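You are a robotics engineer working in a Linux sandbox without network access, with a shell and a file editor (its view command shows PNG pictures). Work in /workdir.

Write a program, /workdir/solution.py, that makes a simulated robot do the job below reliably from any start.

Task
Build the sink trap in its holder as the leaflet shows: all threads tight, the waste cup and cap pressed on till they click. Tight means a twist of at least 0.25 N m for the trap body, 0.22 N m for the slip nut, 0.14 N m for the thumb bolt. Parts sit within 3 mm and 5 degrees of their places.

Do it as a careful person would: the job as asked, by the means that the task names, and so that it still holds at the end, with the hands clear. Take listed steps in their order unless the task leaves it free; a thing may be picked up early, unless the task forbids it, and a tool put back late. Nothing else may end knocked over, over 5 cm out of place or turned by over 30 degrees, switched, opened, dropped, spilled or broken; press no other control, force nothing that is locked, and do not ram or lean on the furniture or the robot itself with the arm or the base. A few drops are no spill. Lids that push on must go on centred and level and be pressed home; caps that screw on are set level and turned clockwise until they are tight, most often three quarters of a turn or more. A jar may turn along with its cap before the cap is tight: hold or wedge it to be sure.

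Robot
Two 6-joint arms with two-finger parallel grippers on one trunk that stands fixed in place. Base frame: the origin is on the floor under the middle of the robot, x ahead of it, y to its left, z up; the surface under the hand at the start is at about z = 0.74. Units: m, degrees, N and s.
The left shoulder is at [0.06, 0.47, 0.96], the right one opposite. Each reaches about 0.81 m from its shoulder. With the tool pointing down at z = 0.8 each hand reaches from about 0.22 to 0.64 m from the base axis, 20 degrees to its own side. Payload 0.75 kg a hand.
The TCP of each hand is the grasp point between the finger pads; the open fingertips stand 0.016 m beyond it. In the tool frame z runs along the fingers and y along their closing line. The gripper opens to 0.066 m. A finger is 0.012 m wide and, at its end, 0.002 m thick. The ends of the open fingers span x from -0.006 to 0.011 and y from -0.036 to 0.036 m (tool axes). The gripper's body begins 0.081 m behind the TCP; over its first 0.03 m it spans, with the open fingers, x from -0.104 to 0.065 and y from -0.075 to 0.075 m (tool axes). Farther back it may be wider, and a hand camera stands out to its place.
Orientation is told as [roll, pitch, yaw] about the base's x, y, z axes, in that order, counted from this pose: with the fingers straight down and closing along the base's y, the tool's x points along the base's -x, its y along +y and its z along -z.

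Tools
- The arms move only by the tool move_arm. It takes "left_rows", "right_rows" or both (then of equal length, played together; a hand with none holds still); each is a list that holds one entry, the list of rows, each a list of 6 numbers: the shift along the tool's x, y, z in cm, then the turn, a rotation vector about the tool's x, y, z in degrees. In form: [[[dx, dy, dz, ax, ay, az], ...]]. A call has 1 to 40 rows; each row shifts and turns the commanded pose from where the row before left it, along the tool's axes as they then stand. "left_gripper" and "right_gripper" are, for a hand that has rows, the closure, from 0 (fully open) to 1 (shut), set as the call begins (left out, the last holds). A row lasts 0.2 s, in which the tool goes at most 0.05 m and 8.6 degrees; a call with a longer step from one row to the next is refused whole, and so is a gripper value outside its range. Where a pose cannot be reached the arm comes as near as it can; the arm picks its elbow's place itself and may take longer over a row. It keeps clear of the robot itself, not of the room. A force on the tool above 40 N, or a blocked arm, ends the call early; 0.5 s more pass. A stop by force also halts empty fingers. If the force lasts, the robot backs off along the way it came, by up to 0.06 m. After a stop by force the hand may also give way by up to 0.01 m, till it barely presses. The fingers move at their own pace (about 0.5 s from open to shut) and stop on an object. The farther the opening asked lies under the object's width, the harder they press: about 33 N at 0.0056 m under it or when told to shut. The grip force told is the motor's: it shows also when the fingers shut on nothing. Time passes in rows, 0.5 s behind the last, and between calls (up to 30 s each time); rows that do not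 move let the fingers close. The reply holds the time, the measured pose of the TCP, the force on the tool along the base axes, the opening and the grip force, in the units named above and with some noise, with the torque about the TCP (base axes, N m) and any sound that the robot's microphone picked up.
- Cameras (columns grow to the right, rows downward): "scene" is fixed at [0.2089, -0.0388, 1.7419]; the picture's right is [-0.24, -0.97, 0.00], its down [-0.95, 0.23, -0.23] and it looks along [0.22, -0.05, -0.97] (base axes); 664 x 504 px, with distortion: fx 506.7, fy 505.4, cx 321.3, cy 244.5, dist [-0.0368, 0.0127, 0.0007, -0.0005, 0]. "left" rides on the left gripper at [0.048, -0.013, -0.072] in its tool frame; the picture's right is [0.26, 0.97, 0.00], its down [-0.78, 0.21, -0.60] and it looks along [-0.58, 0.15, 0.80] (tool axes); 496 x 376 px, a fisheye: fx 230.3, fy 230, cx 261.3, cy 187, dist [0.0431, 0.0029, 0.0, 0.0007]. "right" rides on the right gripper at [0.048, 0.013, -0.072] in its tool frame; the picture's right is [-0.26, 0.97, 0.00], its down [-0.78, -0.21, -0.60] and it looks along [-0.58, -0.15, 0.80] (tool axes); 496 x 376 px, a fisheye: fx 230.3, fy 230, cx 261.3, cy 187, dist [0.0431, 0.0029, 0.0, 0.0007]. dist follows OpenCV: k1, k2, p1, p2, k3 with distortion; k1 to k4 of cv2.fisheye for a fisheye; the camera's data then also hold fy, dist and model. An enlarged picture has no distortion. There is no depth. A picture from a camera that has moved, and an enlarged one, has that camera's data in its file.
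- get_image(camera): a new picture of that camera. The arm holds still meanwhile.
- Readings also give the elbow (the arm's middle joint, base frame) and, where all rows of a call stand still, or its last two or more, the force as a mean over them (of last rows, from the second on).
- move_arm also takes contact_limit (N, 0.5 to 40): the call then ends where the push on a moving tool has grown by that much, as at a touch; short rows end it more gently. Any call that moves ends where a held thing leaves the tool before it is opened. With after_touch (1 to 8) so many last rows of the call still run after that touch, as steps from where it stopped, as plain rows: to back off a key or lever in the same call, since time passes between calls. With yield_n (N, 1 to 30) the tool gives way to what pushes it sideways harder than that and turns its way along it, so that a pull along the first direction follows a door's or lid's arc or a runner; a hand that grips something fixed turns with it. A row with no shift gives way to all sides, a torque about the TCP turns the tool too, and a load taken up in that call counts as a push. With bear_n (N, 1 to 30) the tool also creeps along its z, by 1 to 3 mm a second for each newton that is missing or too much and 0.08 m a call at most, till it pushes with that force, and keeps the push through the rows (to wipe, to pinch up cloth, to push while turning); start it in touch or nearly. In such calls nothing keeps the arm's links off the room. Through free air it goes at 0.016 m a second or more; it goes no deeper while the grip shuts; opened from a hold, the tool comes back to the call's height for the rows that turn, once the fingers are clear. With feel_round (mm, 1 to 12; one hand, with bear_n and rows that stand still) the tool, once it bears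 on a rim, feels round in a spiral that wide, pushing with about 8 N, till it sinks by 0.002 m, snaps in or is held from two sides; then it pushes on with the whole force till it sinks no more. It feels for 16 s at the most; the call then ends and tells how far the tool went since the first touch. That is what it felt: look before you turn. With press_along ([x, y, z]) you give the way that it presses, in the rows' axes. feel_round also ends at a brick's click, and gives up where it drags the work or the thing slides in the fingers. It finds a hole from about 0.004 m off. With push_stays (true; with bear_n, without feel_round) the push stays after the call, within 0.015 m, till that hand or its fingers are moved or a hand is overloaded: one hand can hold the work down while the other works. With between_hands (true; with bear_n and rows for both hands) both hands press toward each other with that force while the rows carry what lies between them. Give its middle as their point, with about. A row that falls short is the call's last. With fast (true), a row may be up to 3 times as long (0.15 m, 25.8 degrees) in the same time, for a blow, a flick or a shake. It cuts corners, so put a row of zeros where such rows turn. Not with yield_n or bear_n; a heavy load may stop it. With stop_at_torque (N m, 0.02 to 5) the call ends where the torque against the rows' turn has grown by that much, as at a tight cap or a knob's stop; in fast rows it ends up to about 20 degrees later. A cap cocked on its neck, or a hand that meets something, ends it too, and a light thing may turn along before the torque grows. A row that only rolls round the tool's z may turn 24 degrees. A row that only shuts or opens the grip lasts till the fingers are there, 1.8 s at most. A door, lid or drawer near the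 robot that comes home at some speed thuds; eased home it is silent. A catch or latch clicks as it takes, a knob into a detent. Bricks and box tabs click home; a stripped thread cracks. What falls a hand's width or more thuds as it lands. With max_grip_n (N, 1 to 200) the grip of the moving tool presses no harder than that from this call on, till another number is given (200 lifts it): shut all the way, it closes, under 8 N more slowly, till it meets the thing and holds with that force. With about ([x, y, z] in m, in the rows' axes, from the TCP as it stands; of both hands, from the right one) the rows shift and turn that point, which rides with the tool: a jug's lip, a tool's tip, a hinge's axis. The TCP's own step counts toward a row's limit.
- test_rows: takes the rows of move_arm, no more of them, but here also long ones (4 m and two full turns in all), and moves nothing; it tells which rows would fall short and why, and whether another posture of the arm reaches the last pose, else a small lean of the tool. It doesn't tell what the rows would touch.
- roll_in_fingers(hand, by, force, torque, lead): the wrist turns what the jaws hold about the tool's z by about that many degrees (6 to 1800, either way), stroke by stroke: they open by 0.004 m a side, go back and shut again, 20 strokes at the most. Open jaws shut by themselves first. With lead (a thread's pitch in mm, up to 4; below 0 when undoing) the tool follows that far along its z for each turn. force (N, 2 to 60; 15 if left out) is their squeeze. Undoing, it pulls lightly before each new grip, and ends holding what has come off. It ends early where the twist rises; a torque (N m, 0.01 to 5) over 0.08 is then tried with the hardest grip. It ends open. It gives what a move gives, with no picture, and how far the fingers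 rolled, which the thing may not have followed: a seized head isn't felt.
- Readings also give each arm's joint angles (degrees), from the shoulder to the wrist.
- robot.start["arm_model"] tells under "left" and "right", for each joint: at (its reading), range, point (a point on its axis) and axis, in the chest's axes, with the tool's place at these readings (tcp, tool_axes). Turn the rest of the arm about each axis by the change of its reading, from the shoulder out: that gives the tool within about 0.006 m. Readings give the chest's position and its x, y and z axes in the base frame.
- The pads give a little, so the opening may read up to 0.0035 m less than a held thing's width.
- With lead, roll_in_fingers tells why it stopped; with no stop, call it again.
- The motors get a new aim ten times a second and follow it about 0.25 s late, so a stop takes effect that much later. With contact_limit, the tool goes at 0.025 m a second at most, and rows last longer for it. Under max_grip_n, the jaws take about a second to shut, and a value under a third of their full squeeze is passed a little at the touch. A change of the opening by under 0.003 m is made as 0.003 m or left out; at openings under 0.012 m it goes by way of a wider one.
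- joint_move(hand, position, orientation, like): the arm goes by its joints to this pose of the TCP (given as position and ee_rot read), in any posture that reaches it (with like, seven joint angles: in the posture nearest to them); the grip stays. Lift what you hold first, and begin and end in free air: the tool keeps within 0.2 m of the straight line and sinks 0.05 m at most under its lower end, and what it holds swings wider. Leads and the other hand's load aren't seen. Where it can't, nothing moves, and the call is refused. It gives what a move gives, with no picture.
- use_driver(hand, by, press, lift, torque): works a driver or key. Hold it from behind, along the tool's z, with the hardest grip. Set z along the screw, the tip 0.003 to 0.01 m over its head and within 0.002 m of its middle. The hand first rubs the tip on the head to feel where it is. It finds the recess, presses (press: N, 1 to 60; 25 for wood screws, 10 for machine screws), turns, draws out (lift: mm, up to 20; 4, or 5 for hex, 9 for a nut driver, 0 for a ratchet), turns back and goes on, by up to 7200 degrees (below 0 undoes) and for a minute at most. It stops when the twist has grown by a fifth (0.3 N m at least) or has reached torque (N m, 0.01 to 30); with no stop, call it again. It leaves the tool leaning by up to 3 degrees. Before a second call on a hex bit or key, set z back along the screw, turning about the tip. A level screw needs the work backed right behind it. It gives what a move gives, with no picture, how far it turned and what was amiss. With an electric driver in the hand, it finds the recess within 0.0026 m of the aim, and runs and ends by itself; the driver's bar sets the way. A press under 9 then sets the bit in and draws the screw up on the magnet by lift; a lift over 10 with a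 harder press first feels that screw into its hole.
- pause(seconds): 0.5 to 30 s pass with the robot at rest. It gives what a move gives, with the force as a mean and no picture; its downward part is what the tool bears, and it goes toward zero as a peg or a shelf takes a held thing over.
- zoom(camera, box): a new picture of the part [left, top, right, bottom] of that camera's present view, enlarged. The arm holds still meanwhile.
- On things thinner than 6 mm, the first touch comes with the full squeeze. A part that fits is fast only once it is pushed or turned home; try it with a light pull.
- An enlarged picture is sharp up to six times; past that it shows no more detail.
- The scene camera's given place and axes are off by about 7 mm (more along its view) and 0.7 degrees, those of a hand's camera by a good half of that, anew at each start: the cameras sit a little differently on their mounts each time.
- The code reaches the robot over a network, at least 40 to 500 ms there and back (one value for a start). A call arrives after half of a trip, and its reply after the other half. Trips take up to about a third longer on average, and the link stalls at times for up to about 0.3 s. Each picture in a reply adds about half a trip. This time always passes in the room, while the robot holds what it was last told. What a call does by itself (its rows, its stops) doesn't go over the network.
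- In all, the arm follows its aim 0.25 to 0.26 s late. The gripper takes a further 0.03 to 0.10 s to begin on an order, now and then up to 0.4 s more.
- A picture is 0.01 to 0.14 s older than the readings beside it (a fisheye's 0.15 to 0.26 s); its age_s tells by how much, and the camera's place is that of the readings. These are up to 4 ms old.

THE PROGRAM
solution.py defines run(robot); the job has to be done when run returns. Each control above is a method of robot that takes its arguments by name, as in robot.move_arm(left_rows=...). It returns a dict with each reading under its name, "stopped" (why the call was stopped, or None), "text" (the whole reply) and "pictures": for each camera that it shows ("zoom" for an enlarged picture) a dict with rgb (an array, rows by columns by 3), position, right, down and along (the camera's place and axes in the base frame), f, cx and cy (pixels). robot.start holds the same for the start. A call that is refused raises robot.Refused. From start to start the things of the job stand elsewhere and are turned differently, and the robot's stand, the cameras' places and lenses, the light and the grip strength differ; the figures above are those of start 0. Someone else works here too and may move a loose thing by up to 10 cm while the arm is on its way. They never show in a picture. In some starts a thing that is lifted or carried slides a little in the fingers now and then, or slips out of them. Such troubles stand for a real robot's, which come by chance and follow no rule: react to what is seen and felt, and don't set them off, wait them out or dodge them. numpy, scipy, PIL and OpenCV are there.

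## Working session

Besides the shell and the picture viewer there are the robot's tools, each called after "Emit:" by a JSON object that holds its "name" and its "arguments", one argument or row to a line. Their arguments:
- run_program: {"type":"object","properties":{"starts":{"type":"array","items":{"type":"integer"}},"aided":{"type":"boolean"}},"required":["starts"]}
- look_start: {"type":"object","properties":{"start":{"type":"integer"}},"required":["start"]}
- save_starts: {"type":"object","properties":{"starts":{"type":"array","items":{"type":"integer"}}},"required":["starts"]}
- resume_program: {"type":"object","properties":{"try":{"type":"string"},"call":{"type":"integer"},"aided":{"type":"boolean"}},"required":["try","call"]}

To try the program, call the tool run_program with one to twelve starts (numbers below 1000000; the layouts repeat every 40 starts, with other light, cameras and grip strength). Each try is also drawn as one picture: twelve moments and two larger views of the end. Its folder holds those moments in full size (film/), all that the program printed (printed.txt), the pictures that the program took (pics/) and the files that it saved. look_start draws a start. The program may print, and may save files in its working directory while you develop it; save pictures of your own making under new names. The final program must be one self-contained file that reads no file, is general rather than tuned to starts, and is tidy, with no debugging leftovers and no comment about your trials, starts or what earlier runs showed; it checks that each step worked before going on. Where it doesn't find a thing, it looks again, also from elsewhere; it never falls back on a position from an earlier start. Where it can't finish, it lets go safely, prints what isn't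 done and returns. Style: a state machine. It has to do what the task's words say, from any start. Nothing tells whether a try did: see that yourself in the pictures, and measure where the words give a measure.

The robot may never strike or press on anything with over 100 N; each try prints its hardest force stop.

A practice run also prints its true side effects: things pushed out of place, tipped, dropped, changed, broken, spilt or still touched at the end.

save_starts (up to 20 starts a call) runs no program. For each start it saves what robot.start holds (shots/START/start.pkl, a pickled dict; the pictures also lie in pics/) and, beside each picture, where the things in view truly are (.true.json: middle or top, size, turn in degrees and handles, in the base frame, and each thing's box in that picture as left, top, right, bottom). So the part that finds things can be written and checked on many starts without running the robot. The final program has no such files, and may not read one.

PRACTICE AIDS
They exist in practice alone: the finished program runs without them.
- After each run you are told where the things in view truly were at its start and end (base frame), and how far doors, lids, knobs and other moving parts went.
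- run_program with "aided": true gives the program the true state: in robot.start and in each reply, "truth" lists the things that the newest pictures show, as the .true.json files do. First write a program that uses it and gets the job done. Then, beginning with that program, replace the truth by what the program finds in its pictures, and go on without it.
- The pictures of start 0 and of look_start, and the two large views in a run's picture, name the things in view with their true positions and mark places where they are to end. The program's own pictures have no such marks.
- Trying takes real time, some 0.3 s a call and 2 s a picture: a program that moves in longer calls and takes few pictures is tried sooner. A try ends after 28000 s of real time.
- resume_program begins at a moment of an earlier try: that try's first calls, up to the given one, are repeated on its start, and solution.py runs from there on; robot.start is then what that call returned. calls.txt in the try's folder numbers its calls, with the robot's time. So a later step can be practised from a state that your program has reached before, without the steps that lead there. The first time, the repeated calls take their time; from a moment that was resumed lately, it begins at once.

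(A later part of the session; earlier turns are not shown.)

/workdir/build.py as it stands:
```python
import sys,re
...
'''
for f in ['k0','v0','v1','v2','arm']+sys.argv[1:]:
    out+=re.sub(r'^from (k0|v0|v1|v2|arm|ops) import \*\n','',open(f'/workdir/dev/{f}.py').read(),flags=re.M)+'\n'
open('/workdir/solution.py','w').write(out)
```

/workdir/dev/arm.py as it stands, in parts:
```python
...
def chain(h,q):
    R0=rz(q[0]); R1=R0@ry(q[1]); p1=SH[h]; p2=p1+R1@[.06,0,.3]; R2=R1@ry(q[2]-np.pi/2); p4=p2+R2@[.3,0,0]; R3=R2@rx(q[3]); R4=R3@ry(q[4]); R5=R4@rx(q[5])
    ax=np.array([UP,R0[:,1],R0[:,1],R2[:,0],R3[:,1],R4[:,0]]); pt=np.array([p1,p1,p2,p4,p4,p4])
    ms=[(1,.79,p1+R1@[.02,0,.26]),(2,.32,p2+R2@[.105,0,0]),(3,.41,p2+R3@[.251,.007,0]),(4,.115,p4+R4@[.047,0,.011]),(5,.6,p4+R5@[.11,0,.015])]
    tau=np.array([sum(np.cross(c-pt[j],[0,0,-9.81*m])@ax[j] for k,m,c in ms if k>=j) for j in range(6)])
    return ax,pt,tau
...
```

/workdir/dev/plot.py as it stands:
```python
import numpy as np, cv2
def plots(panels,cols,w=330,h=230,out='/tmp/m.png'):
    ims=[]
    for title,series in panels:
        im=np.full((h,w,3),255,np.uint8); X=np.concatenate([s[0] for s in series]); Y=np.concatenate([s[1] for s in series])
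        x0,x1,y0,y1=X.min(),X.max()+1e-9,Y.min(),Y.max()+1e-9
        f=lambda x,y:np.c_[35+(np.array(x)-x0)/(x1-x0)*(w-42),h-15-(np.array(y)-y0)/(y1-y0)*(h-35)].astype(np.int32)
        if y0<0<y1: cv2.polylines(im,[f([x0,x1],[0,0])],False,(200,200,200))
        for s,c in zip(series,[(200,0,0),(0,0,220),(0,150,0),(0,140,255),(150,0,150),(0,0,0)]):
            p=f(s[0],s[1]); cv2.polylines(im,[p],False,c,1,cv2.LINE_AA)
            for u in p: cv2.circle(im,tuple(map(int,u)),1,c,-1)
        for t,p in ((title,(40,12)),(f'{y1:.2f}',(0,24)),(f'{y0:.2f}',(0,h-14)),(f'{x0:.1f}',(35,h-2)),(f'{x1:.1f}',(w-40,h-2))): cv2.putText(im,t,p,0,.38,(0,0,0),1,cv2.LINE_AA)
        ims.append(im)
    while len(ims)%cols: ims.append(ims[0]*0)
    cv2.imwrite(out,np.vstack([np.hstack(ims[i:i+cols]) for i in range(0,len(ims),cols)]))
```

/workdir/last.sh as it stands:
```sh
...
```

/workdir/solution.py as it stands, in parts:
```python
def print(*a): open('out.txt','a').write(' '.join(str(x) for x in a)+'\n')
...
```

```bash
cd /workdir/dev; cat arm.py ops.py build.py last.sh x13.py
```

```text
from v2 import *
np.set_printoptions(precision=2,suppress=True,linewidth=200)
def chain(h,q):
    R0=rz(q[0]); R1=R0@ry(q[1]); p1=SH[h]; p2=p1+R1@[.06,0,.3]; R2=R1@ry(q[2]-np.pi/2); p4=p2+R2@[.3,0,0]; R3=R2@rx(q[3]); R4=R3@ry(q[4]); R5=R4@rx(q[5])
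    ax=np.array([UP,R0[:,1],R0[:,1],R2[:,0],R3[:,1],R4[:,0]]); pt=np.array([p1,p1,p2,p4,p4,p4])
    ms=[(1,.79,p1+R1@[.02,0,.26]),(2,.32,p2+R2@[.105,0,0]),(3,.41,p2+R3@[.251,.007,0]),(4,.115,p4+R4@[.047,0,.011]),(5,.6,p4+R5@[.11,0,.015])]
    tau=np.array([sum(np.cross(c-pt[j],[0,0,-9.81*m])@ax[j] for k,m,c in ms if k>=j) for j in range(6)])
    return ax,pt,tau
def jacobian(h,q,c):
    ax,pt,_=chain(h,q); return np.vstack([ax.T,np.cross(ax,c-pt).T])
def wrap(a): return (a+np.pi)%(2*np.pi)-np.pi
def ikn(h,T,like):
    q=ik(h,T)
    if q is None: return None
    c=[q,q*[1,1,1,1,-1,1]+[0,0,0,np.pi,0,np.pi]]; c=[like+wrap(x-like) for x in c]
    return min(c,key=lambda x:np.abs(x-like).sum())
def diff(A,B): return np.r_[logr(A[:3,:3]@B[:3,:3].T),A[:3,3]-B[:3,3]]
def fmt(d): return f'{np.degrees(d[:3])}deg {d[3:]*1e3}mm'
class World:
    def __init__(s,robot,state=None):
        s.r=robot; s.last=robot.start; s.log=[]; s.n=0; s.truth=robot.start.get('truth'); s.marks={}
        if state:
            s.__dict__.update(pickle.load(open(state,'rb')))
            for h,d in s.arms.items(): s.arms[h]=Arm.__new__(Arm); s.arms[h].__dict__.update(d,w=s)
        else: s.arms={h:Arm(s,h) for h in SH}; s.things={}
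    def call(s,name,tag='',**k):
        r=getattr(s.r,name)(**k); s.n+=1
        if 'left_position' in r: s.last=r
        if 'truth' in r: s.truth=r['truth']
        s.log.append(dict(n=s.n,name=name,tag=tag,k=k,r={a:b for a,b in r.items() if a!='pictures'},u={h:a.u.copy() for h,a in s.arms.items()},q={h:a.q for h,a in s.arms.items()}))
        return r
    def mark(s,name):
        d={k:v for k,v in s.__dict__.items() if k not in('r','log','last','truth')}; d['arms']={h:dict(a.__dict__,w=None) for h,a in s.arms.items()}
        pickle.dump(d,open(f'mark_{name}.pkl','wb'))
        print('MARK',name,s.n,s.last['clock'])
    def tr(s,name):
        return [(t['centre'],t['yaw'],t['tilt']) for t in s.truth if NAMES.get(t['name'],t['name'])==name]
    def save(s): pickle.dump(s.log,open('log.pkl','wb'))
class Arm:
    def __init__(s,w,h):
        s.w=w; s.h=h; s.u=s.q.copy(); s.cmd=readpose(w.last,h)
        s.L=D(np.array([[0,0,.12],[.3,-.11,1.04],[-.1,-.01,.39],[0,.3,.2],[-.15,.05,.16],[0,0,.1]]))
        s.LP=np.array([np.diag(D([a,b,c])**2) for a,b,c in [(.3,0,.04),(.4,.06,.1),(.3,.04,.08),(1,.3,.08),(.3,.15,.06),(1,0,.06)]])
        s.x=np.zeros(12); s.P=np.diag(np.r_[D([1.,1.5,2,3,2.5,2.5]),D([.4]*3),[.0015]*3])**2; s.seen=s.cmd
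        s.mount=inv(s.cmd)@View(w.r.start['pictures'][h]).told; s.held=None
    @property
    def q(s):
        r=s.w.last; j=D(np.delete(r[s.h+'_joint angles'],2))*SG[s.h]; q=ikn(s.h,readpose(r,s.h),j)
        return j if q is None else j+np.clip(q-j,-D(.06),D(.06))
    @property
    def width(s): return s.w.last[s.h+'_width']
    @property
    def F(s): return np.array(s.w.last[s.h+'_ft_force'])
    @property
    def Tq(s): return np.array(s.w.last[s.h+'_ft_torque'])
    def true(s,q): return twist(fk(s.h,q+s.x[:6]),s.x[6:])
    @property
    def T(s): return s.true(s.q)
    def solve(s,T,like=None):
        q=ikn(s.h,twist(T,-s.x[6:]),(s.q if like is None else like)+s.x[:6]); assert q is not None,'unreachable'
        return q-s.x[:6]
    def feat(s,q,d): return np.c_[np.ones(6),chain(s.h,q)[2],d]
    def lag(s,q,d): return (s.feat(q,d)*s.L).sum(1)
    def send(s,us,tag='',grip=None,**k):
        rows=[]; path=[]
        for u in us:
            n=1
            while 1:
                qs=[s.u+(u-s.u)*(i+1)/n for i in range(n)]; Ts=[s.cmd]+[fk(s.h,x) for x in qs]; ds=[inv(A)@B for A,B in zip(Ts,Ts[1:])]
                rs=[np.r_[d[:3,3]*100,np.degrees(logr(d[:3,:3]))] for d in ds]
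                if all(np.linalg.norm(r[:3])<4.8 and np.linalg.norm(r[3:])<8.4 for r in rs): break
                n+=1
            rows+=[[float(x) for x in r.round(5)] for r in rs]; s.u=u.copy(); s.cmd=Ts[-1]
        if grip is not None: k[s.h+'_gripper']=float(grip)
        for i in range(0,len(rows),40):
            r=s.w.call('move_arm',tag,**{s.h+'_rows':[rows[i:i+40]]},**k)
            if r['stopped']: print('STOPPED',r['stopped']); s.u=s.q; s.cmd=fk(s.h,s.u); break
        return r
    def sync(s,T):
        s.w.call('joint_move',hand=s.h,position=[float(x) for x in T[:3,3]],orientation=[float(x) for x in Rot.from_matrix(T[:3,:3]@DOWN.T).as_euler('xyz',degrees=True)]); s.cmd=T; s.u=ikn(s.h,T,s.q)
    def learn(s,f,y,use):
        for j in np.flatnonzero(use):
            P=s.LP[j]; K=P@f[j]/(f[j]@P@f[j]+D([.06,.08,.12,.3,.2,.35][j])**2); s.L[j]+=K*(y[j]-f[j]@s.L[j]); s.LP[j]=P-np.outer(K,f[j]@P)
    def follow(s,qs,hold=2,learn=True,relax=True,extra=0,**k):
        q0=p=s.q; us=[]; d=np.zeros(6); run=np.zeros(6)
        for q in qs:
            e=q-p; nd=np.clip(e/D(.05),-1,1); run=np.where(e*run>0,run+e,e); d=nd; p=q
            us.append(q+s.lag(q,d)+extra)
        top=us[-1]; us+=[top]*hold+([p+s.lag(p,0*d)+extra] if relax else [])
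        r=s.send(us,**k); s.LP[:,0,0]+=D(.01)**2+(.003*np.abs(p-q0))**2
        if learn and not r['stopped']:
            q=s.q; s.w.log[-1].update(p=p,q0=q0,top=top,d=d,run=run); s.learn(s.feat(p,d),top-q,(np.abs(d)==1)&(((q-q0)*d>D(.03))|(np.abs(run)>D(1))|(np.abs(p-q)>D(.1))))
        return r
    def joint(s,T,like=None,**k):
        a,b=s.q,s.solve(T,like); n=int(np.ceil(np.abs(b-a).max()/D(5)))+1; t=(1-np.cos(np.pi*np.arange(1,n+3)/(n+2)))/2
        return s.follow([a+(b-a)*x for x in t],**k)
    def line(s,T,step=.008,ang=3,**k):
        A=s.T; d=diff(T,A); n=int(max(1,np.ceil(np.linalg.norm(d[3:])/step),np.ceil(np.linalg.norm(d[:3])/D(ang)))); qs=[s.q]
        for i in range(n): qs.append(s.solve(lerp(A,T,(i+1)/n),qs[-1]))
        return s.follow(qs[1:],**k)
    def settle(s,T,tol=.0006,n=6,say=False,**k):
        for i in range(n+1):
            d=diff(s.T,T)
            if say: print('  ',i,fmt(d),np.degrees(s.q-s.solve(T)))
            if i==n or np.linalg.norm(d[3:])<tol and np.linalg.norm(d[:3])<tol*12: break
            s.line(T,**k)
        return d
    def grip(s,width,force=None,rows=3):
        k={} if force is None else dict(max_grip_n=force)
        return s.send([s.u]*rows,'grip',grip=np.clip(1-width/.066,0,1),**k)
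    def shot(s,box=(70,0,450,260),tag=''):
        v=View(s.w.call('zoom',tag,camera=s.h,box=[float(x) for x in box])['pictures']['zoom']); v.T=s.T@s.mount; v.n=s.w.n; v.width=s.width
        return v
    def own(s):
        T=s.T; return [(gripper(s.width),T)]+([(M[s.held[0]],T@s.held[1])] if s.held else [])
    def localise(s,vs,things,others=()):
        T=s.T; d=diff(T,s.seen); m=min(1,np.linalg.norm(d[3:])/.25+np.linalg.norm(d[:3])/1.5); s.seen=T
        s.P[6:,6:]+=np.diag(np.r_[D([.4]*3),[.0015]*3]**2)*(m+.05)
        c=(T@s.mount)[:3,3]; r=c-T[:3,3]; E=np.eye(6); E[3:,:3]=np.cross(np.eye(3),r).T
        J=np.c_[jacobian(s.h,s.q+s.x[:6],c),E]; S=J@s.P@J.T; C0=T@s.mount; best=None
        for tr in range(4):
            for v in vs: v.T=C0
            H,q,n=locate(vs,things,list(others)+s.own(),S*(1+tr))
            if best is None or q>best[1]: best=(H,q,n,vs[0].T)
            if q>.74: break
        H,q,n,C=best; d=diff(C,C0)
        if q>.55:
            s.x+=s.P@J.T@np.linalg.solve(S,d); s.P-=s.P@J.T@H@np.linalg.solve(np.eye(6)+S@H,J@s.P); s.P=(s.P+s.P.T)/2
            s.x[6:]+=diff(C@inv(s.mount),s.T)
        for v in vs: v.T=s.T@s.mount
        print(f'loc {s.h} #{vs[0].n} q={q:.2f} n={n}',fmt(d)); return q
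from arm import *
PINCH=np.array([.0065,0,.014]); BZ=.748
def calibrate(a):
    v=a.shot((130,80,390,300)); m0=a.mount; x=np.zeros(6); P=[];Tn=[]
    for sg in(1,-1):
        for A,B,t0,t1,n,pol in (((-.86,0,16),(-24.5,6.56,-48),.04,.6,16,-1),((8,3.04,16),(14.3,13.36,-12),.06,.8,12,1),((8,0,16),(-.86,0,16),.25,.75,3,-1)):
            A,B=[np.array([p[0],sg*(p[1]+a.width/2e-3),p[2]])*MM for p in(A,B)]; P.append(A+np.outer(np.linspace(t0,t1,n),B-A)); Tn+=[(B-A)/np.linalg.norm(B-A)*sg*pol]*n
    P,Tn=np.vstack(P),np.array(Tn); lg=np.log(v.img.max(2)+30); Pi=np.diag(1/np.array([.005]*3+[.004]*3)**2); F=shift(*m0[:3,3]); v.T=m0; loc=apply(inv(F),P)
    for reach in (40,25,15,8,4,3):
        W=apply(F,loc); uv,n=normals(v,W,Tn); s=np.arange(-reach-2,reach+2.01,.25); q=(uv[:,None]+s[None,:,None]*n[:,None]).astype(np.float32)
        pr=cv2.remap(lg,q[...,0],q[...,1],cv2.INTER_CUBIC,borderMode=cv2.BORDER_REPLICATE); g=pr[:,12:]-pr[:,:-12]; o=s[6:-6][g.argmax(1)]; ok=g.max(1)>.2
        J=np.einsum('nk,nkj->nj',n,jac(v,W,F[:3,3])); d=np.zeros(6)
        for it in range(8):
            wt=ok/(1+(o-J@d)**2/(reach/5)**2); d=np.linalg.solve((J.T*wt)@J+Pi,(J.T*wt)@o-Pi@x)
        F=twist(F,d); x+=d
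    a.mount=shift(*m0[:3,3])@inv(F)@m0; print('mount',a.h,fmt(diff(a.mount,m0)),np.mean(ok&(np.abs(o)<1)))
def setup(w):
    c=np.array([t for t in w.r.start['truth'] if t['name']=='trap holder'][0]['centre'])-[.0005,0,0]; w.c=c; w.things={'board':shift(c[0],c[1],BZ),'ring1':shift(c[0]-.045,c[1]+.125,.7555),'ring2':shift(c[0]-.045,c[1]-.125,.7555)}; w.fixed=set(w.things)
def shape(n): return M[n.rstrip('12')]
HT=dict(sed=.056,body=.068,tube=.095,washer=.007,nut=.02,cup=.041,strainer=.017,cap=.014,bolt=.042,ring=.0038)
def scene(w,names): return [(shape(n),w.things[n]) for n in names]
def hand_at(p,yaw,pitch,roll=0): return hand(p,yaw,pitch,roll)@shift(*-PINCH)
def radial(h,p): return np.degrees(np.arctan2(p[1]-SH[h][1],p[0]-SH[h][0]))
def look(a,box=(70,0,450,260),loc=True):
    w=a.w; v=a.shot(box)
    if loc: a.localise([v],scene(w,w.fixed),scene(w,set(w.things)-w.fixed))
    return v
def fit(v,name,T,others,ang,pos,rounds=5):
    ang,pos=np.broadcast_to(ang,3),np.broadcast_to(pos,3); cov=np.diag(np.r_[D(ang),np.array(pos)*MM])**2; c=apply(T,np.array([0,0,HT[name.rstrip('12')]/2])); th=[(shape(name),T)]; best=None
    for tr in range(2):
        F=coarse([v],th,others,c,cov,rounds) if tr else None; r=fine([v],th,others,c,cov,F)
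        if best is None or r[2]>best[2]: best=r
    F,H,q,n=best; T2=F@shift(*-c)@T; print(f'fit {name} #{v.n} q={q:.2f} n={n}',fmt(diff(T2,T)),'sd',fmt(np.sqrt(np.diag(np.linalg.inv(H+np.linalg.inv(cov)))))); return T2
def fitloose(a,v,name,ang=(.3,.3,5),pos=(2,2,.7)):
    w=a.w; w.things[name]=fit(v,name,w.things[name],scene(w,set(w.things)-{name})+a.own(),ang,pos); return w.things[name]
def fitheld(a,v,ang=3,pos=1.5):
    n,g=a.held; T=fit(v,n,a.T@g,scene(a.w,a.w.things)+a.own()[:1],ang,pos); a.held=(n,inv(a.T)@T); return T
def show(a,v):
    cv2.imwrite(f'd{v.n:03d}.png',draw(v,scene(a.w,a.w.things)+a.own()[1:],a.own()[:1])[...,::-1])
def tilt(T): return np.degrees(np.arccos(min(1,T[2,2])))
def state(a,t=''): print(t,'z',round(apply(a.T,PINCH)[2]*1e3,1),'F',a.F,'Tq',a.Tq,'w',a.width,'gf',a.w.last[a.h+'_grip_force'],[l for l in a.w.last['text'].split('\n') if 'sound' in l or 'hear' in l])
def truthpose(w,name,k=0):
    c,yaw,t=w.tr(name)[k]; return pose(rz(D(yaw)),np.array(c)-[0,0,HT[name]/2])
def pick(a,name,h,pitch,yaw=None,force=None,open=.066,width=0,off=(0,0,0)):
    w=a.w; p=w.things[name][:3,3]; yaw=radial(a.h,p) if yaw is None else yaw; G=lambda:hand_at(apply(w.things[name],np.array([0,0,h]))+off,yaw,pitch)
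    up=HT[name.rstrip('12')]-h
    a.joint(shift(0,0,up+.06)@G()); v=look(a); a.line(shift(0,0,up+.015)@G(),grip=1-open/.066); v=look(a); w.fixed.discard(name); fitloose(a,v,name); show(a,v)
    a.settle(shift(0,0,up+.004)@G(),.0012); print('at',fmt(a.settle(G(),.0009))); T0=a.T
    a.grip(width,force,rows=8); state(a,'gripped'); print('moved',fmt(diff(a.T,T0))); a.held=(name.rstrip('12'),inv(a.T)@w.things.pop(name))
def held_to(a,T): return T@inv(a.held[1])
def release(a,name,T=None,width=.066):
    a.w.things[name]=a.T@a.held[1] if T is None else T; a.held=None; a.grip(width,200,rows=4)
def yawof(T): return np.arctan2(T[1,0]-T[0,1],T[0,0]+T[1,1])
KJ=np.array([145,190,270,30,130,15.])
def press(a,F,Tq=(0,0,0),rows=6,at=None,**k):
    q=a.q; J=jacobian(a.h,q,apply(fk(a.h,q),PINCH) if at is None else at); u=q+a.lag(q,0*q)+J.T@np.r_[Tq,F]/KJ
    return a.send([a.u+(u-a.u)*t for t in(.33,.66,1)]+[u]*rows,**k)
def hover(a,goal,n=2,tol=.0006,target=None,draw=True):
    for i in range(n):
        v=look(a); fitheld(a,v)
        if draw and i==n-1: show(a,v)
        print('hover',fmt(a.settle(held_to(a,goal),tol)))
def upright(a,p): return pose(rz(yawof(a.T@a.held[1])),p)
def about(c,deg): return shift(*c)@pose(rz(D(deg)),[0,0,0])@shift(*-c)
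def turn(a,T0,c,d0,d1,F=0,Tq=0,step=4,**k):
    qs=[a.q]; n=int(np.ceil(abs(d1-d0)/step)); dz=apply(a.T,PINCH)[2]-apply(T0,PINCH)[2]
    for i in range(n): qs.append(a.solve(shift(0,0,dz if F else 0)@about(c,d0+(d1-d0)*(i+1)/n)@T0,qs[-1]))
    J=jacobian(a.h,qs[-1],apply(fk(a.h,qs[-1]),PINCH)); return a.follow(qs[1:],extra=J.T@np.r_[0,0,Tq,0,0,-F]/KJ,learn=not F,**k)
def brief(a,names,t=''):
    w=a.w; r=w.last; extra=[l for l in r['text'].split('\n') if not l.startswith(('clock','left','right','chest'))]
    P=apply(a.T,PINCH); print(t,'z',round(P[2]*1e3,1),'F',a.F,'Mz',round((a.Tq+np.cross(a.T[:3,3]-P,a.F))[2],2),a.width,*[f'{n}:{(np.array(x[0])*1e3).round().astype(int).tolist()},{x[1]:.0f},{x[2]}' for n in names for x in w.tr(n)[:1]],*extra)
def run(robot):
    w=World(robot); g=np.random.default_rng(int(robot.start['left_position'][0]*1e4)%1000+int(robot.start['pictures']['scene']['f']))
    try:
        for h,sg in (('left',1),('right',-1)): w.arms[h].sync(hand([.42,.45*sg,1.0],0,10))
        for h,sg in (('left',1),('right',-1)):
            a=w.arms[h]; i=0
            while i<12:
                az=-sg*g.uniform(-5,25); d=g.uniform(.42,.62); p=SH[h]+rz(D(az))@[d,0,0]; p[2]=g.uniform(.93,1.0) ; T=hand(p,az+g.uniform(-50,50),g.uniform(10,50)); q=ik(h,T)
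                if q is None or p[0]>.6 or q[4]<D(18) or q[2]<D(45) or abs(q[3])>2.6 or abs(q[5])>2.6: continue
                i+=1; a.joint(T)
                for T2 in (T,shift(0,0,-.015)@T):
                    e=[]
                    for k in range(3): 
                        if k or T2 is not T: a.line(T2,tag='fine')
                        e.append(diff(a.T,T2))
                    print(h,i,np.linalg.norm(np.array(e)[:,3:],axis=1)*1e3)
            print(np.degrees(a.L).T); a.joint(hand([.42,.45*sg,1.0],0,10))
    finally: w.save()cat: build.py: No such file or directory
cat: last.sh: No such file or directory
```

```bash
cd /workdir; cat build.py last.sh mont.py; cat dev/x10.py dev/x11.py dev/x12.py; ls runs/018_start4 | head -50; cat runs/018_start4/out.txt | tail -40
```

```text
import sys,re
out='''def print(*a): open('out.txt','a').write(' '.join(str(x) for x in a)+'\\n')
'''
for f in ['k0','v0','v1','v2','arm']+sys.argv[1:]:
    out+=re.sub(r'^from (k0|v0|v1|v2|arm|ops) import \*\n','',open(f'/workdir/dev/{f}.py').read(),flags=re.M)+'\n'
open('/workdir/solution.py','w').write(out)
cd /workdir; d=$(ls -d runs/* | tail -1); grep -v "^loc.*q=0.[89]" $d/out.txt | sed "s/ sd .*//"; ls $d/d*.png >/dev/null 2>&1 && python3 mont.py ${1:-3} ${2:-1} $d/d*.png
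import sys
from PIL import Image, ImageDraw
def mont(files,out,cols=2,scale=1.0,label=True):
    ims=[Image.open(f).convert('RGB') for f in files]
    ims=[m.resize((int(m.width*scale),int(m.height*scale)),Image.LANCZOS) for m in ims]
    W=max(m.width for m in ims);H=max(m.height for m in ims)
    rows=(len(ims)+cols-1)//cols
    o=Image.new('RGB',(W*cols,H*rows))
    for i,m in enumerate(ims):
        o.paste(m,((i%cols)*W,(i//cols)*H))
        if label: ImageDraw.Draw(o).text(((i%cols)*W+3,(i//cols)*H+3),files[i].split('/')[-1],fill=(255,255,0))
    o.save(out)
if __name__=='__main__':
    mont(sys.argv[3:],'/tmp/m.png',int(sys.argv[1]),float(sys.argv[2]))
def run(robot):
    w=World(robot,'/workdir/runs/016_start4/mark_g3.pkl'); L,R=w.arms['left'],w.arms['right']; N=['body','sed','trap holder']
    try:
        a=L; top=apply(w.things['sed'],np.array([0,0,.056])); yaw=radial('left',top); T=w.things['body']; c=apply(T,np.array([0,0,.0615])); sw=80
        for k in range(9):
            if k:
                G=hand_at(apply(w.things['body'],np.array([0,0,.0615])),yaw+50,35); a.line(G,ang=6,grip=.1); v=look(a); T=fitloose(a,v,'body',(1,1,15),1.5); print(T[:3,3]*1e3)
                c=apply(T,np.array([0,0,.0615])); G=hand_at(c,yaw+50,35); print(fmt(a.settle(G,.0012,3))); w.mark(f'g{k}'); sw=100
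            a.grip(0,200,rows=5); T0=a.T; fine=w.tr('body')[0][0][2]<.8415; n=10 if fine else 1
            for i in range(n):
                turn(a,T0,c,-sw*i/n,-sw*(i+1)/n,F=3,relax=False); brief(a,N,f'{k}.{i}')
                if abs(w.tr('trap holder')[0][1]+90)>6: return
            press(a,(0,0,0)); w.things['body']=about(c,-sw)@T; a.grip(.06,rows=3)
    finally: w.save()
def run(robot):
    w=World(robot,'/workdir/runs/016_start4/mark_g3.pkl'); w=World(robot,'/workdir/runs/017_start4/mark_g8.pkl'); L,R=w.arms['left'],w.arms['right']; N=['body','sed','trap holder']
    try:
        a=L; T=w.things['body']; c=apply(T,np.array([0,0,.0615])); a.grip(0,200,rows=5); turn(a,a.T,c,0,-25,F=3,relax=False); brief(a,N); press(a,(0,0,0)); a.grip(.06,rows=3); w.things['body']=about(c,-15)@T
        a.line(shift(0,0,.04)@a.T); a.joint(hand_at(c+[0,0,.03],radial('left',c),40),grip=0); v=look(a); T=fitloose(a,v,'body',(.3,.3,8),1.5); print(T[:3,3]*1e3); w.fixed|={'body','ring1'}; top=apply(T,np.array([0,0,.068]))
        a.joint(hand_at([.42,.2,.95],-30,30))
        pick(a,'tube',.08,40,yaw=-30,open=.05); a.line(shift(0,0,.15)@a.T,step=.02); yaw=radial('left',top); a.joint(hand_at(top+[0,0,.1],yaw,40))
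        goal=upright(a,top+[0,0,.012]); hover(a,goal,1); goal[2,3]-=.009; hover(a,goal,2); w.mark('h'); N=['tube','body']
        for z in (-.008,-.02,-.03,-.04,-.05):
            g=held_to(a,shift(0,0,z)@goal); a.line(g,learn=False); brief(a,N,z)
            if diff(a.T,g)[5]>.004: break
        for f in (5,10,15,0): press(a,(0,0,-f)); brief(a,N,f)
        v=look(a); fitheld(a,v); show(a,v); release(a,'tube',width=.05); brief(a,N); a.line(shift(0,0,.04)@a.T); v=look(a); T=fitloose(a,v,'tube',(1,1,0.1),1.5); show(a,v); print(T[:3,3]*1e3); top=apply(T,np.array([0,0,.095])); w.mark('i')
        a.joint(hand_at([.4,.12,.98],-45,40)); pick(a,'washer',.004,35,open=.055,width=.036); a.line(shift(0,0,.05)@a.T); v=look(a); print(tilt(fitheld(a,v))); show(a,v); N=['washer','tube']; brief(a,N); w.mark('j')
        a.line(shift(0,0,.15)@a.T,step=.02); a.joint(hand_at(top+[0,0,.03],yaw,35)); goal=upright(a,top+[0,0,.012]); hover(a,goal,1); goal[2,3]-=.009; hover(a,goal,2); w.mark('k')
        for z in (-.008,-.02,-.03,-.04,-.05):
            g=held_to(a,shift(0,0,z)@goal); a.line(g,learn=False); brief(a,N,z)
            if diff(a.T,g)[5]>.004: break
        for f in (5,0): press(a,(0,0,-f)); brief(a,N,f)
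        release(a,'washer',width=.055); a.line(shift(0,0,.06)@a.T); v=look(a); T=fitloose(a,v,'washer',(3,3,0.1),2); show(a,v); brief(a,N)
        a.joint(hand([.4,.35,1.05],0,20)); w.mark('l')
    finally: w.save()
def run(robot):
    w=World(robot); a=w.arms['right']; a.joint(hand([.55,-.5,1.0],0,10)); w.call('pause',seconds=30); w.call('pause',seconds=30)
    def mv(rows,tag): w.call('move_arm',tag,right_rows=[[[float(x) for x in r] for r in rows]]); return fk('right',a.q)
    Z=[0]*6; R=lambda x:[0,0,0,0,0,x]; Y=lambda x:[0,x,0,0,0,0]
    tests=[('r.1',lambda s:[R(.1*s)]),('r.3',lambda s:[R(.3*s)]),('r1',lambda s:[R(s)]),('r5',lambda s:[R(5*s)]),('outback',lambda s:[R(2),R(-2)]),('r2+tiny',lambda s:[R(2*s),R(.01*s)]),('20x.1',lambda s:[R(.1*s)]*20),('y5',lambda s:[Y(.5*s)]),('y30',lambda s:[Y(3*s)])]
    for name,f in tests:
        A=[];B=[]
        for i in range(10):
            A.append(mv(f((-1)**i)+[Z]*5,name)); B.append(mv([Z]*10,'z'))
        sd=lambda X:np.sqrt(np.mean([np.var([diff(T,X[k]) for T in X[k::2]],0,ddof=1) for k in(0,1)],0))
        print(name,fmt(sd(A)),'| after zero',fmt(sd(B)))
    r=w.last; A=[]
    for i in range(8):
        w.call('joint_move',hand='right',position=[.55,-.5+.02*(i%2),1.0],orientation=[0,-10,0]); A.append(fk('right',a.q))
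    print('joint_move',fmt(sd(A)),A[-1][:3,3],w.last['clock']-r['clock'],w.last['text'][-300:]); w.save()
calls.txt
d256.png
d272.png
d286.png
d302.png
d305.png
d310.png
d320.png
d323.png
film
film.png
log.pkl
mark_h.pkl
mark_i.pkl
mark_j.pkl
out.txt
pics
printed.txt
solution.py
loc left #279 q=0.83 n=764 [0.03 0.01 0.01]deg [-0.28  0.12  0.01]mm
fit tube #279 q=0.83 n=156 [-0.06 -0.13 -0.  ]deg [ 0.01 -0.01  0.05]mm sd [0.26 0.26 3.  ]deg [0.27 0.26 0.25]mm
hover [ 0.1  -0.06  0.09]deg [ 0.2   0.15 -1.26]mm
loc left #286 q=0.82 n=750 [-0.09 -0.1   0.01]deg [-0.19  0.03  0.09]mm
fit tube #286 q=0.84 n=159 [0.   0.18 0.  ]deg [-0.2   0.01 -0.01]mm sd [0.26 0.26 3.  ]deg [0.27 0.26 0.24]mm
hover [0.64 0.32 0.03]deg [ 0.08  0.9  -4.9 ]mm
MARK h 292 572.5
-0.008 z 951.6 F [ 3.8 -5.2  1.5] Mz -0.02 0.0307 tube:[505, -16, 915],-83,1 body:[489, -18, 840],-83,0
-0.02 z 939.6 F [-0.9  0.7 -0.7] Mz 0.02 0.0307 tube:[502, -14, 903],-83,0 body:[488, -17, 840],-83,1
-0.03 z 930.1 F [-1.5  1.6 -1.7] Mz 0.04 0.0307 tube:[503, -14, 894],-83,0 body:[489, -17, 840],-83,1
-0.04 z 923.1 F [-3.3  3.6 -0.2] Mz -0.01 0.0307 tube:[503, -14, 887],-83,1 body:[489, -17, 840],-83,1
-0.05 z 922.7 F [-4.4  3.5  1.3] Mz 0.01 0.0307 tube:[505, -15, 887],-83,1 body:[489, -18, 840],-83,0
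5 z 923.1 F [-1.3 -0.2  2.4] Mz -0.02 0.0307 tube:[505, -15, 887],-83,1 body:[489, -18, 840],-83,0
10 z 923.0 F [0.8 0.6 7.4] Mz 0.01 0.0307 tube:[505, -15, 886],-83,1 body:[489, -18, 840],-83,0
15 z 922.8 F [-1.   1.2 15. ] Mz -0.04 0.0307 tube:[504, -15, 886],-83,0 body:[489, -17, 840],-83,0
0 z 923.8 F [-0.1 -1.5  0.2] Mz 0.02 0.0307 tube:[505, -15, 887],-83,0 body:[489, -17, 840],-83,0
loc left #302 q=0.83 n=779 [0.17 0.05 0.07]deg [-0.48 -0.77 -0.24]mm
fit tube #302 q=0.84 n=118 [1.78 2.1  0.01]deg [-2.47  1.81  0.07]mm sd [0.43 0.41 3.  ]deg [0.51 0.52 0.25]mm
 z 923.5 F [-2.   2.3 -1.2] Mz -0.02 0.05 tube:[505, -15, 886],-83,0 body:[489, -17, 840],-83,0
loc left #305 q=0.83 n=706 [-0.01 -0.06  0.06]deg [0.29 0.13 0.47]mm
fit tube #305 q=0.80 n=149 [-0.8  -0.73  0.  ]deg [-0.48 -0.3  -0.8 ]mm sd [0.41 0.39 0.1 ]deg [0.48 0.48 0.43]mm
[501.91 -14.81 839.43]
MARK i 305 596.5
loc left #308 q=0.85 n=408 [-0.18  0.19 -0.17]deg [ 0.16 -0.29 -0.26]mm
loc left #310 q=0.86 n=411 [0.04 0.07 0.05]deg [-0.03 -0.24  0.45]mm
fit washer #310 q=0.89 n=133 [-0.09 -0.06 -0.  ]deg [-0.29 -0.04  0.87]mm sd [0.27 0.27 5.  ]deg [0.3  0.32 0.35]mm
at [-2.14  1.92  3.46]deg [ 1.43 -1.47  1.55]mm
gripped z 754.1 F [ 0.1  1.2 -0.6] Tq [0.14 0.06 0.04] w 0.0392 gf 18.1 []
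moved [ 0.11 -0.02 -0.03]deg [0.39 0.15 0.16]mm
loc left #320 q=0.83 n=360 [-0.06 -0.   -0.02]deg [0.49 0.23 0.15]mm
fit washer #320 q=0.87 n=121 [-0.14 -0.16  0.01]deg [ 0.13 -0.52  0.59]mm sd [0.55 0.53 3.  ]deg [0.49 0.48 0.4 ]mm
1.9113125587077917
 z 757.9 F [ 0.7 -1.5 -2.5] Mz 0.07 0.0392 washer:[381, 82, 756],11,2 tube:[505, -15, 886],-83,0
MARK j 320 624.2
loc left #323 q=0.82 n=364 [-0.03  0.04  0.04]deg [-0.03 -0.19 -0.1 ]mm
fit washer #323 q=0.87 n=121 [-0.02  0.01 -0.  ]deg [ 0.01 -0.01 -0.01]mm sd [0.55 0.53 3.  ]deg [0.49 0.47 0.4 ]mm
hover [-21.04 -56.87  92.51]deg [ 47.77 134.37 -15.95]mm
loc left #333 q=0.90 n=13 [0.2  0.27 0.2 ]deg [-0.55  0.61  0.24]mm
fit washer #333 q=0.68 n=120 [-0.56 -0.46 -0.96]deg [-0.51  0.37  0.33]mm sd [2.13 1.32 1.88]deg [0.49 0.65 0.28]mm
hover [-14.35 -99.96  79.19]deg [-21.65 188.29  60.72]mm
```

View /workdir/start0/pics/000_scene.png

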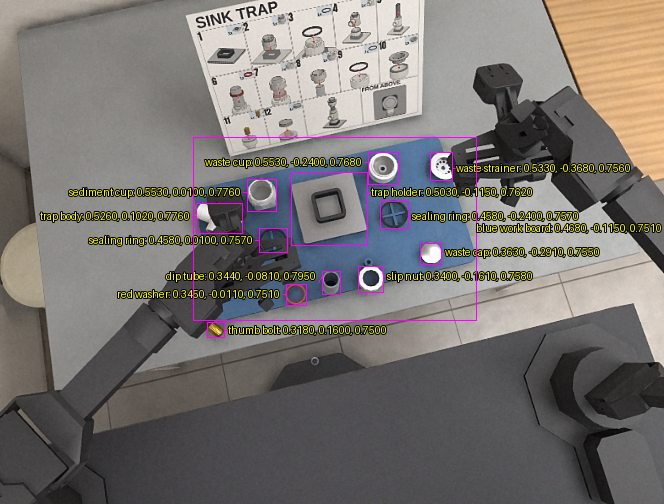

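```bash
cd /workdir; python3 - <<'E'
import pickle,numpy as np
T=pickle.load(open('T.pkl','rb'))
for k,v in T[4].items(): print(k,v['centre'],v['yaw'],v['tilt'],v['size'])
import sys; sys.path.insert(0,'dev')
from arm import *
d=pickle.load(open('runs/018_start4/mark_i.pkl','rb'))
print(d.keys()); print({k:v[:3,3] for k,v in d['things'].items()}, d['fixed'])
print(np.degrees(d['arms']['left']['L']))
for q in ([0,.5,1.2,0,.8,0],[0,.3,1.6,0,.8,0],[0,.7,.9,.5,.8,0]): print(chain('left',np.array(q))[2])
E
grep -n "def \|elbow" dev/t14.py | head; cat dev/t14.py; cat runs/020_start4/out.txt | tail -22
```

```text
sediment cup [0.553, 0.11, 0.776] -90.0 0 [0.056, 0.056, 0.056]
sealing ring L [0.458, 0.11, 0.757] -90.0 0 [0.056, 0.056, 0.004]
dip tube [0.338, 0.184, 0.795] -66.0 0 [0.031, 0.031, 0.095]
red washer [0.377, 0.082, 0.751] 8.0 0 [0.039, 0.039, 0.007]
sealing ring R [0.458, -0.14, 0.757] -90.0 0 [0.056, 0.056, 0.004]
waste strainer [0.554, -0.291, 0.754] 92.0 18 [0.059, 0.059, 0.017]
trap body [0.538, 0.205, 0.782] -90.0 0 [0.056, 0.086, 0.068]
slip nut [0.324, -0.06, 0.757] -32.0 18 [0.048, 0.048, 0.02]
waste cup [0.553, -0.14, 0.768] -90.0 0 [0.056, 0.056, 0.041]
thumb bolt [0.402, -0.028, 0.758] 80.0 90 [0.02, 0.02, 0.042]
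waste cap [0.372, -0.243, 0.755] -166.0 0 [0.042, 0.042, 0.014]
blue work board [0.468, -0.015, 0.751] -90.0 0 [0.53, 0.28, 0.022]
trap holder [0.503, -0.015, 0.762] -90.0 0 [0.13, 0.13, 0.028]
dict_keys(['n', 'marks', 'arms', 'things', 'c', 'fixed'])
{'board': array([ 0.5 , -0.01,  0.75]), 'ring2': array([ 0.46, -0.14,  0.76]), 'washer': array([0.38, 0.08, 0.75]), 'nut': array([ 0.32, -0.06,  0.75]), 'cup': array([ 0.55, -0.14,  0.75]), 'strainer': array([ 0.55, -0.29,  0.75]), 'cap': array([ 0.37, -0.24,  0.75]), 'sed': array([ 0.5 , -0.02,  0.76]), 'ring1': array([ 0.5 , -0.02,  0.8 ]), 'body': array([ 0.5 , -0.02,  0.81]), 'tube': array([ 0.5 , -0.01,  0.84])} {'body', 'sed', 'ring2', 'board', 'ring1'}
[[ 0.16  0.    0.15]
 [ 1.33 -0.27  1.26]
 [ 0.11  0.08  0.6 ]
 [ 0.26  0.54  0.36]
 [-0.41 -0.47  0.25]
 [-0.11  0.    0.27]]
[ 0.    7.8   3.91 -0.03  0.5   0.  ]
[ 0.    6.46  3.65 -0.03  0.39  0.  ]
[ 0.    8.8   3.99 -0.23  0.48  0.04]
from arm import *
import glob,sys,re
from plot import plots
P=[]
for f in sorted(glob.glob(f'../runs/{sys.argv[1]}_*')):
  L=pickle.load(open(f+'/log.pkl','rb'))
  E=np.array([[float(x) for x in re.findall(r'[\d.]+',l.split('[')[1])] for l in open(f+'/out.txt') if l[0] in 'lr']); print(f,'err big',np.median(E[::2],0),'down',np.median(E[1::2],0))
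  for h in SH:
    R=[e for e in L if 'top' in e and h+'_rows' in e['k']]; p,q0,top,d,run=[np.array([e[k] for e in R]) for k in('p','q0','top','d','run')]; q=np.array([e['q'][h] for e in R]); g=np.array([chain(h,x)[2] for x in q]); o=[]
    for j in range(6):
        k=(np.abs(d[:,j])==1)&((q-q0)[:,j]*d[:,j]>D(.08)); A=np.c_[np.ones(len(q)),g[:,j]*(j in(1,2,3,4)),d[:,j]][k]; y=np.degrees(top-q)[k,j]; x=np.linalg.lstsq(A,y,rcond=None)[0]; o.append(np.r_[x,(y-A@x).std()])
        if f.endswith('start4') and h=='left': P.append((f'j{j}',[(g[k,j][A[:,2]==s] if j in(1,2,3,4) else np.flatnonzero(k)[A[:,2]==s],y[A[:,2]==s]) for s in(1,-1)]))
    print(h,*[x for x in o])
plots(P,3,440,230)
right 3 [0.98 1.51 1.11]
right 4 [2.91 1.09 1.05]
right 4 [0.33 0.51 0.29]
right 5 [2.71 1.39 0.58]
right 5 [2.95 0.93 0.77]
right 6 [1.77 1.   1.01]
right 6 [0.71 0.71 0.8 ]
right 7 [3.02 2.5  1.73]
right 7 [1.75 0.57 1.58]
right 8 [2.86 2.08 0.83]
right 8 [1.71 1.   1.34]
right 9 [2.1  1.27 0.69]
right 9 [1.99 1.07 2.27]
right 10 [1.41 0.34 0.76]
right 10 [2.25 1.44 0.54]
right 11 [1.6  0.81 0.89]
right 11 [1.22 1.14 0.68]
right 12 [2.2  1.11 0.86]
right 12 [0.87 2.18 1.51]
[[ 0.08 -0.39 -0.21 -0.04 -0.2   0.13]
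 [ 0.   -0.15 -0.04 -0.03  0.09  0.  ]
 [ 0.14  1.03  0.41  0.15  0.15  0.11]]
```

```bash
cd /workdir; cat dev/x5.py dev/x6.py dev/x7.py dev/x8.py dev/x9.py | cut -c1-330
```

```text
def run(robot):
    w=World(robot)
    try:
        for h,sg in (('left',1),('right',-1)):
            a=w.arms[h]; a.joint(hand([.45,.5*sg,.9],0,10))
            for wd in (.066,.04,.02,0):
                a.grip(wd,rows=5); v=a.shot((60,60,460,376)); pickle.dump((v.rgb,v.f,v.c,a.mount,a.width),open(f'fing_{h}_{wd}.pkl','wb'))
            a.grip(.066)
            g=np.random.default_rng(1); errs=[]
            for i in range(8):
                T=hand([.5+g.uniform(-.05,.05),sg*(.2+g.uniform(-.1,.1)),.97+g.uniform(0,.04)],-sg*35+g.uniform(-20,20),30); a.joint(T)
                for T2 in (T,shift(0,0,-.02)@T):
                    e=[]
                    for k in range(4): 
                        if k or T2 is not T: a.line(T2,tag='fine')
                        e.append(diff(a.T,T2))
                    print(h,i,np.linalg.norm(np.array(e)[:,3:],axis=1)*1e3,np.degrees(np.linalg.norm(np.array(e)[:,:3],axis=1)),np.degrees(a.q-a.solve(T2)))
            print(np.degrees(a.L).T); a.joint(hand([.45,.5*sg,1.0],0,10))
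    finally: w.save()
def run(robot):
    w=World(robot); L,R=w.arms['left'],w.arms['right']
    try:
        for a,sg in((L,1),(R,-1)): a.joint(hand([.42,.42*sg,1.0],0,10)); calibrate(a)
        w.call('get_image',camera='scene'); setup(w)
        for n in('sed','body','tube','washer','nut','cup','strainer','cap'): w.things[n]=truthpose(w,n)
        w.things['body']=shift(.553,.205,BZ)@pose(rz(np.pi),[0,0,0])
        a=L; a.joint(hand([.45,.1,.95],-40,20)); show(a,look(a))
        w.mark('a')
        pick(a,'sed',.034,30); a.line(shift(0,0,.05)@a.T); v=look(a); fitheld(a,v); show(a,v); print(w.tr('sed'))
        goal=pose(rz(D(-90)),[w.c[0],w.c[1],BZ+.032])
        a.line(held_to(a,shift(0,0,.015)@goal),step=.02)
        for i in range(2):
            v=look(a); fitheld(a,v); show(a,v); print(fmt(a.settle(held_to(a,goal))),w.tr('sed'))
        w.mark('b')
        for z in np.arange(.028,-.004,-.003):
            goal[2,3]=BZ+z; a.line(held_to(a,goal),learn=False); print(round(z,3),fmt(diff(a.T@a.held[1],goal)),w.tr('sed')); state(a)
        v=look(a); fitheld(a,v); show(a,v)
        release(a,'sed'); a.line(shift(0,0,.05)@a.T); v=look(a); print(fitloose(a,v,'sed',1,1)[:3,3]*1e3,w.tr('sed')); show(a,v); w.fixed.add('sed')
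        w.mark('c')
    finally: w.save()
def run(robot):
    w=World(robot,'/workdir/runs/013_start4/mark_c.pkl'); L,R=w.arms['left'],w.arms['right']
    try:
        K0=np.array([43,265,227,10.4,37,10.4]); rec=[]
        a=R
        for p,pitch in (([.45,-.42,.74],20),([.62,-.40,.74],40)):
            T=hand_at(p,0,pitch); a.joint(shift(0,0,.05)@T,grip=1); a.line(shift(0,0,.015)@T)
            for i in range(12):
                g=shift(0,0,-.004)@a.T; a.line(g,learn=False)
                if diff(a.T,g)[5]>.003: break
            state(a,'touch')
            for F in [(0,0,-5),(0,0,-10),(0,0,-20),(0,0,-30),(6,0,-20),(-6,0,-20),(0,6,-20),(0,-6,-20),(0,0,-20),(0,0,-10),(0,0,0)]:
                q=a.q; J=jacobian(a.h,q,apply(fk(a.h,q),PINCH)); u=q+a.lag(q,0*q)+J[3:].T@F/K0
                a.send([a.u+(u-a.u)*t for t in(.33,.66,1)]+[u]*12); state(a,str(F)); q=a.q
                rec.append((a.u-q-a.lag(q,0*q),-jacobian(a.h,q,fk(a.h,q)[:3,3]).T@np.r_[a.Tq,a.F])); print('   ',np.degrees(rec[-1][0]),rec[-1][1],apply(a.T,PINCH)*1e3)
            a.line(shift(0,0,.06)@T)
        d,t=map(np.array,zip(*rec)); print('K',(d*t).sum(0)/(d*d).sum(0))
        a.joint(hand([.42,-.42,1.0],0,10),grip=0)
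        a=L
        pick(a,'ring1',.001,30,width=.056); w.mark('d')
        for wd in (.053,.05,.045):
            a.grip(wd,rows=6); state(a,wd); v=look(a); fitheld(a,v); show(a,v); print(w.tr('ring'))
        a.line(shift(0,0,.03)@a.T); state(a); v=look(a); fitheld(a,v); show(a,v); print(w.tr('ring'))
        a.grip(0,rows=6); state(a); v=look(a); fitheld(a,v); show(a,v); print(w.tr('ring'))
    finally: w.save()
def run(robot):
    w=World(robot,'/workdir/runs/013_start4/mark_c.pkl'); L,R=w.arms['left'],w.arms['right']
    try:
        a=L; yaw=radial('left',w.things['ring1'][:3,3])
        pick(a,'ring1',.0025,30,open=.016,off=rz(D(yaw))@[0,.0265,0]); a.line(shift(0,0,.03)@a.T); state(a); v=look(a); T=fitheld(a,v,5); show(a,v); print(w.tr('ring'),tilt(T))
        a.line(shift(0,0,.06)@a.T); top=apply(w.things['sed'],np.array([0,0,.056]))
        goal=upright(a,top+[0,0,.012]); a.line(held_to(a,goal),step=.02); hover(a,goal,1); goal[2,3]-=.009; hover(a,goal,2); w.mark('d')
        goal[2,3]-=.003; a.settle(held_to(a,goal),n=1); state(a); v=look(a); fitheld(a,v); show(a,v); print(w.tr('ring'))
        release(a,'ring1',pose(np.eye(3),top-[0,0,.012]),.014); a.line(shift(0,0,.03)@a.T,grip=0); v=look(a); print(tilt(fitloose(a,v,'ring1',3,2)),w.tr('ring')); show(a,v); w.mark('e')
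        pick(a,'body',.047,30); a.line(shift(0,0,.09)@a.T); v=look(a); T=fitheld(a,v); show(a,v); print(w.tr('body'),tilt(T))
        yaw=radial('left',top); G=hand_at(top+[0,0,.06],yaw+35,30); a.joint(G)
        goal=upright(a,top+[0,0,.012]); hover(a,goal,1); goal[2,3]-=.009; hover(a,goal,2); w.mark('f'); print(w.tr('body'))
    finally: w.save()
def run(robot):
    w=World(robot,'/workdir/runs/015_start4/mark_f.pkl'); L,R=w.arms['left'],w.arms['right']; N=['body','sed','trap holder']
    try:
        a=L; top=apply(w.things['sed'],np.array([0,0,.056])); goal=upright(a,top)
        for z in (-.001,-.005,-.009):
            a.line(held_to(a,shift(0,0,z)@goal),learn=False); brief(a,N,z)
        press(a,(0,0,-5)); brief(a,N,'p'); T0=a.T
        for i in range(5): turn(a,T0,top,-15*i,-15*i-15,F=4,relax=False); brief(a,N,i)
        press(a,(0,0,0)); v=look(a); fitheld(a,v); show(a,v); release(a,'body'); brief(a,N,'rel'); yaw=radial('left',top)
        a.line(shift(0,0,.012)@a.T)
        for k in range(5):
            G=hand_at(apply(w.things['body'],np.array([0,0,.0615])),yaw+40,35); a.line(shift(0,0,.003)@G,ang=6,grip=.1); v=look(a); T=fitloose(a,v,'body',(1,1,15),1.5); show(a,v)
            c=apply(T,np.array([0,0,.0615])); G=hand_at(c,yaw+40,35); a.settle(G,.001,3); w.mark(f'g{k}'); a.grip(0,200,rows=5); brief(a,N,'grip'); T0=a.T
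            for i in range(5):
                turn(a,T0,c,-16*i,-16*i-16,F=3,relax=False); brief(a,N,f'{k}.{i}')
                if abs(w.tr('trap holder')[0][1]+90)>6: return
            press(a,(0,0,0)); w.things['body']=about(c,-80)@T; a.grip(.06,rows=3)
    finally: w.save()
```

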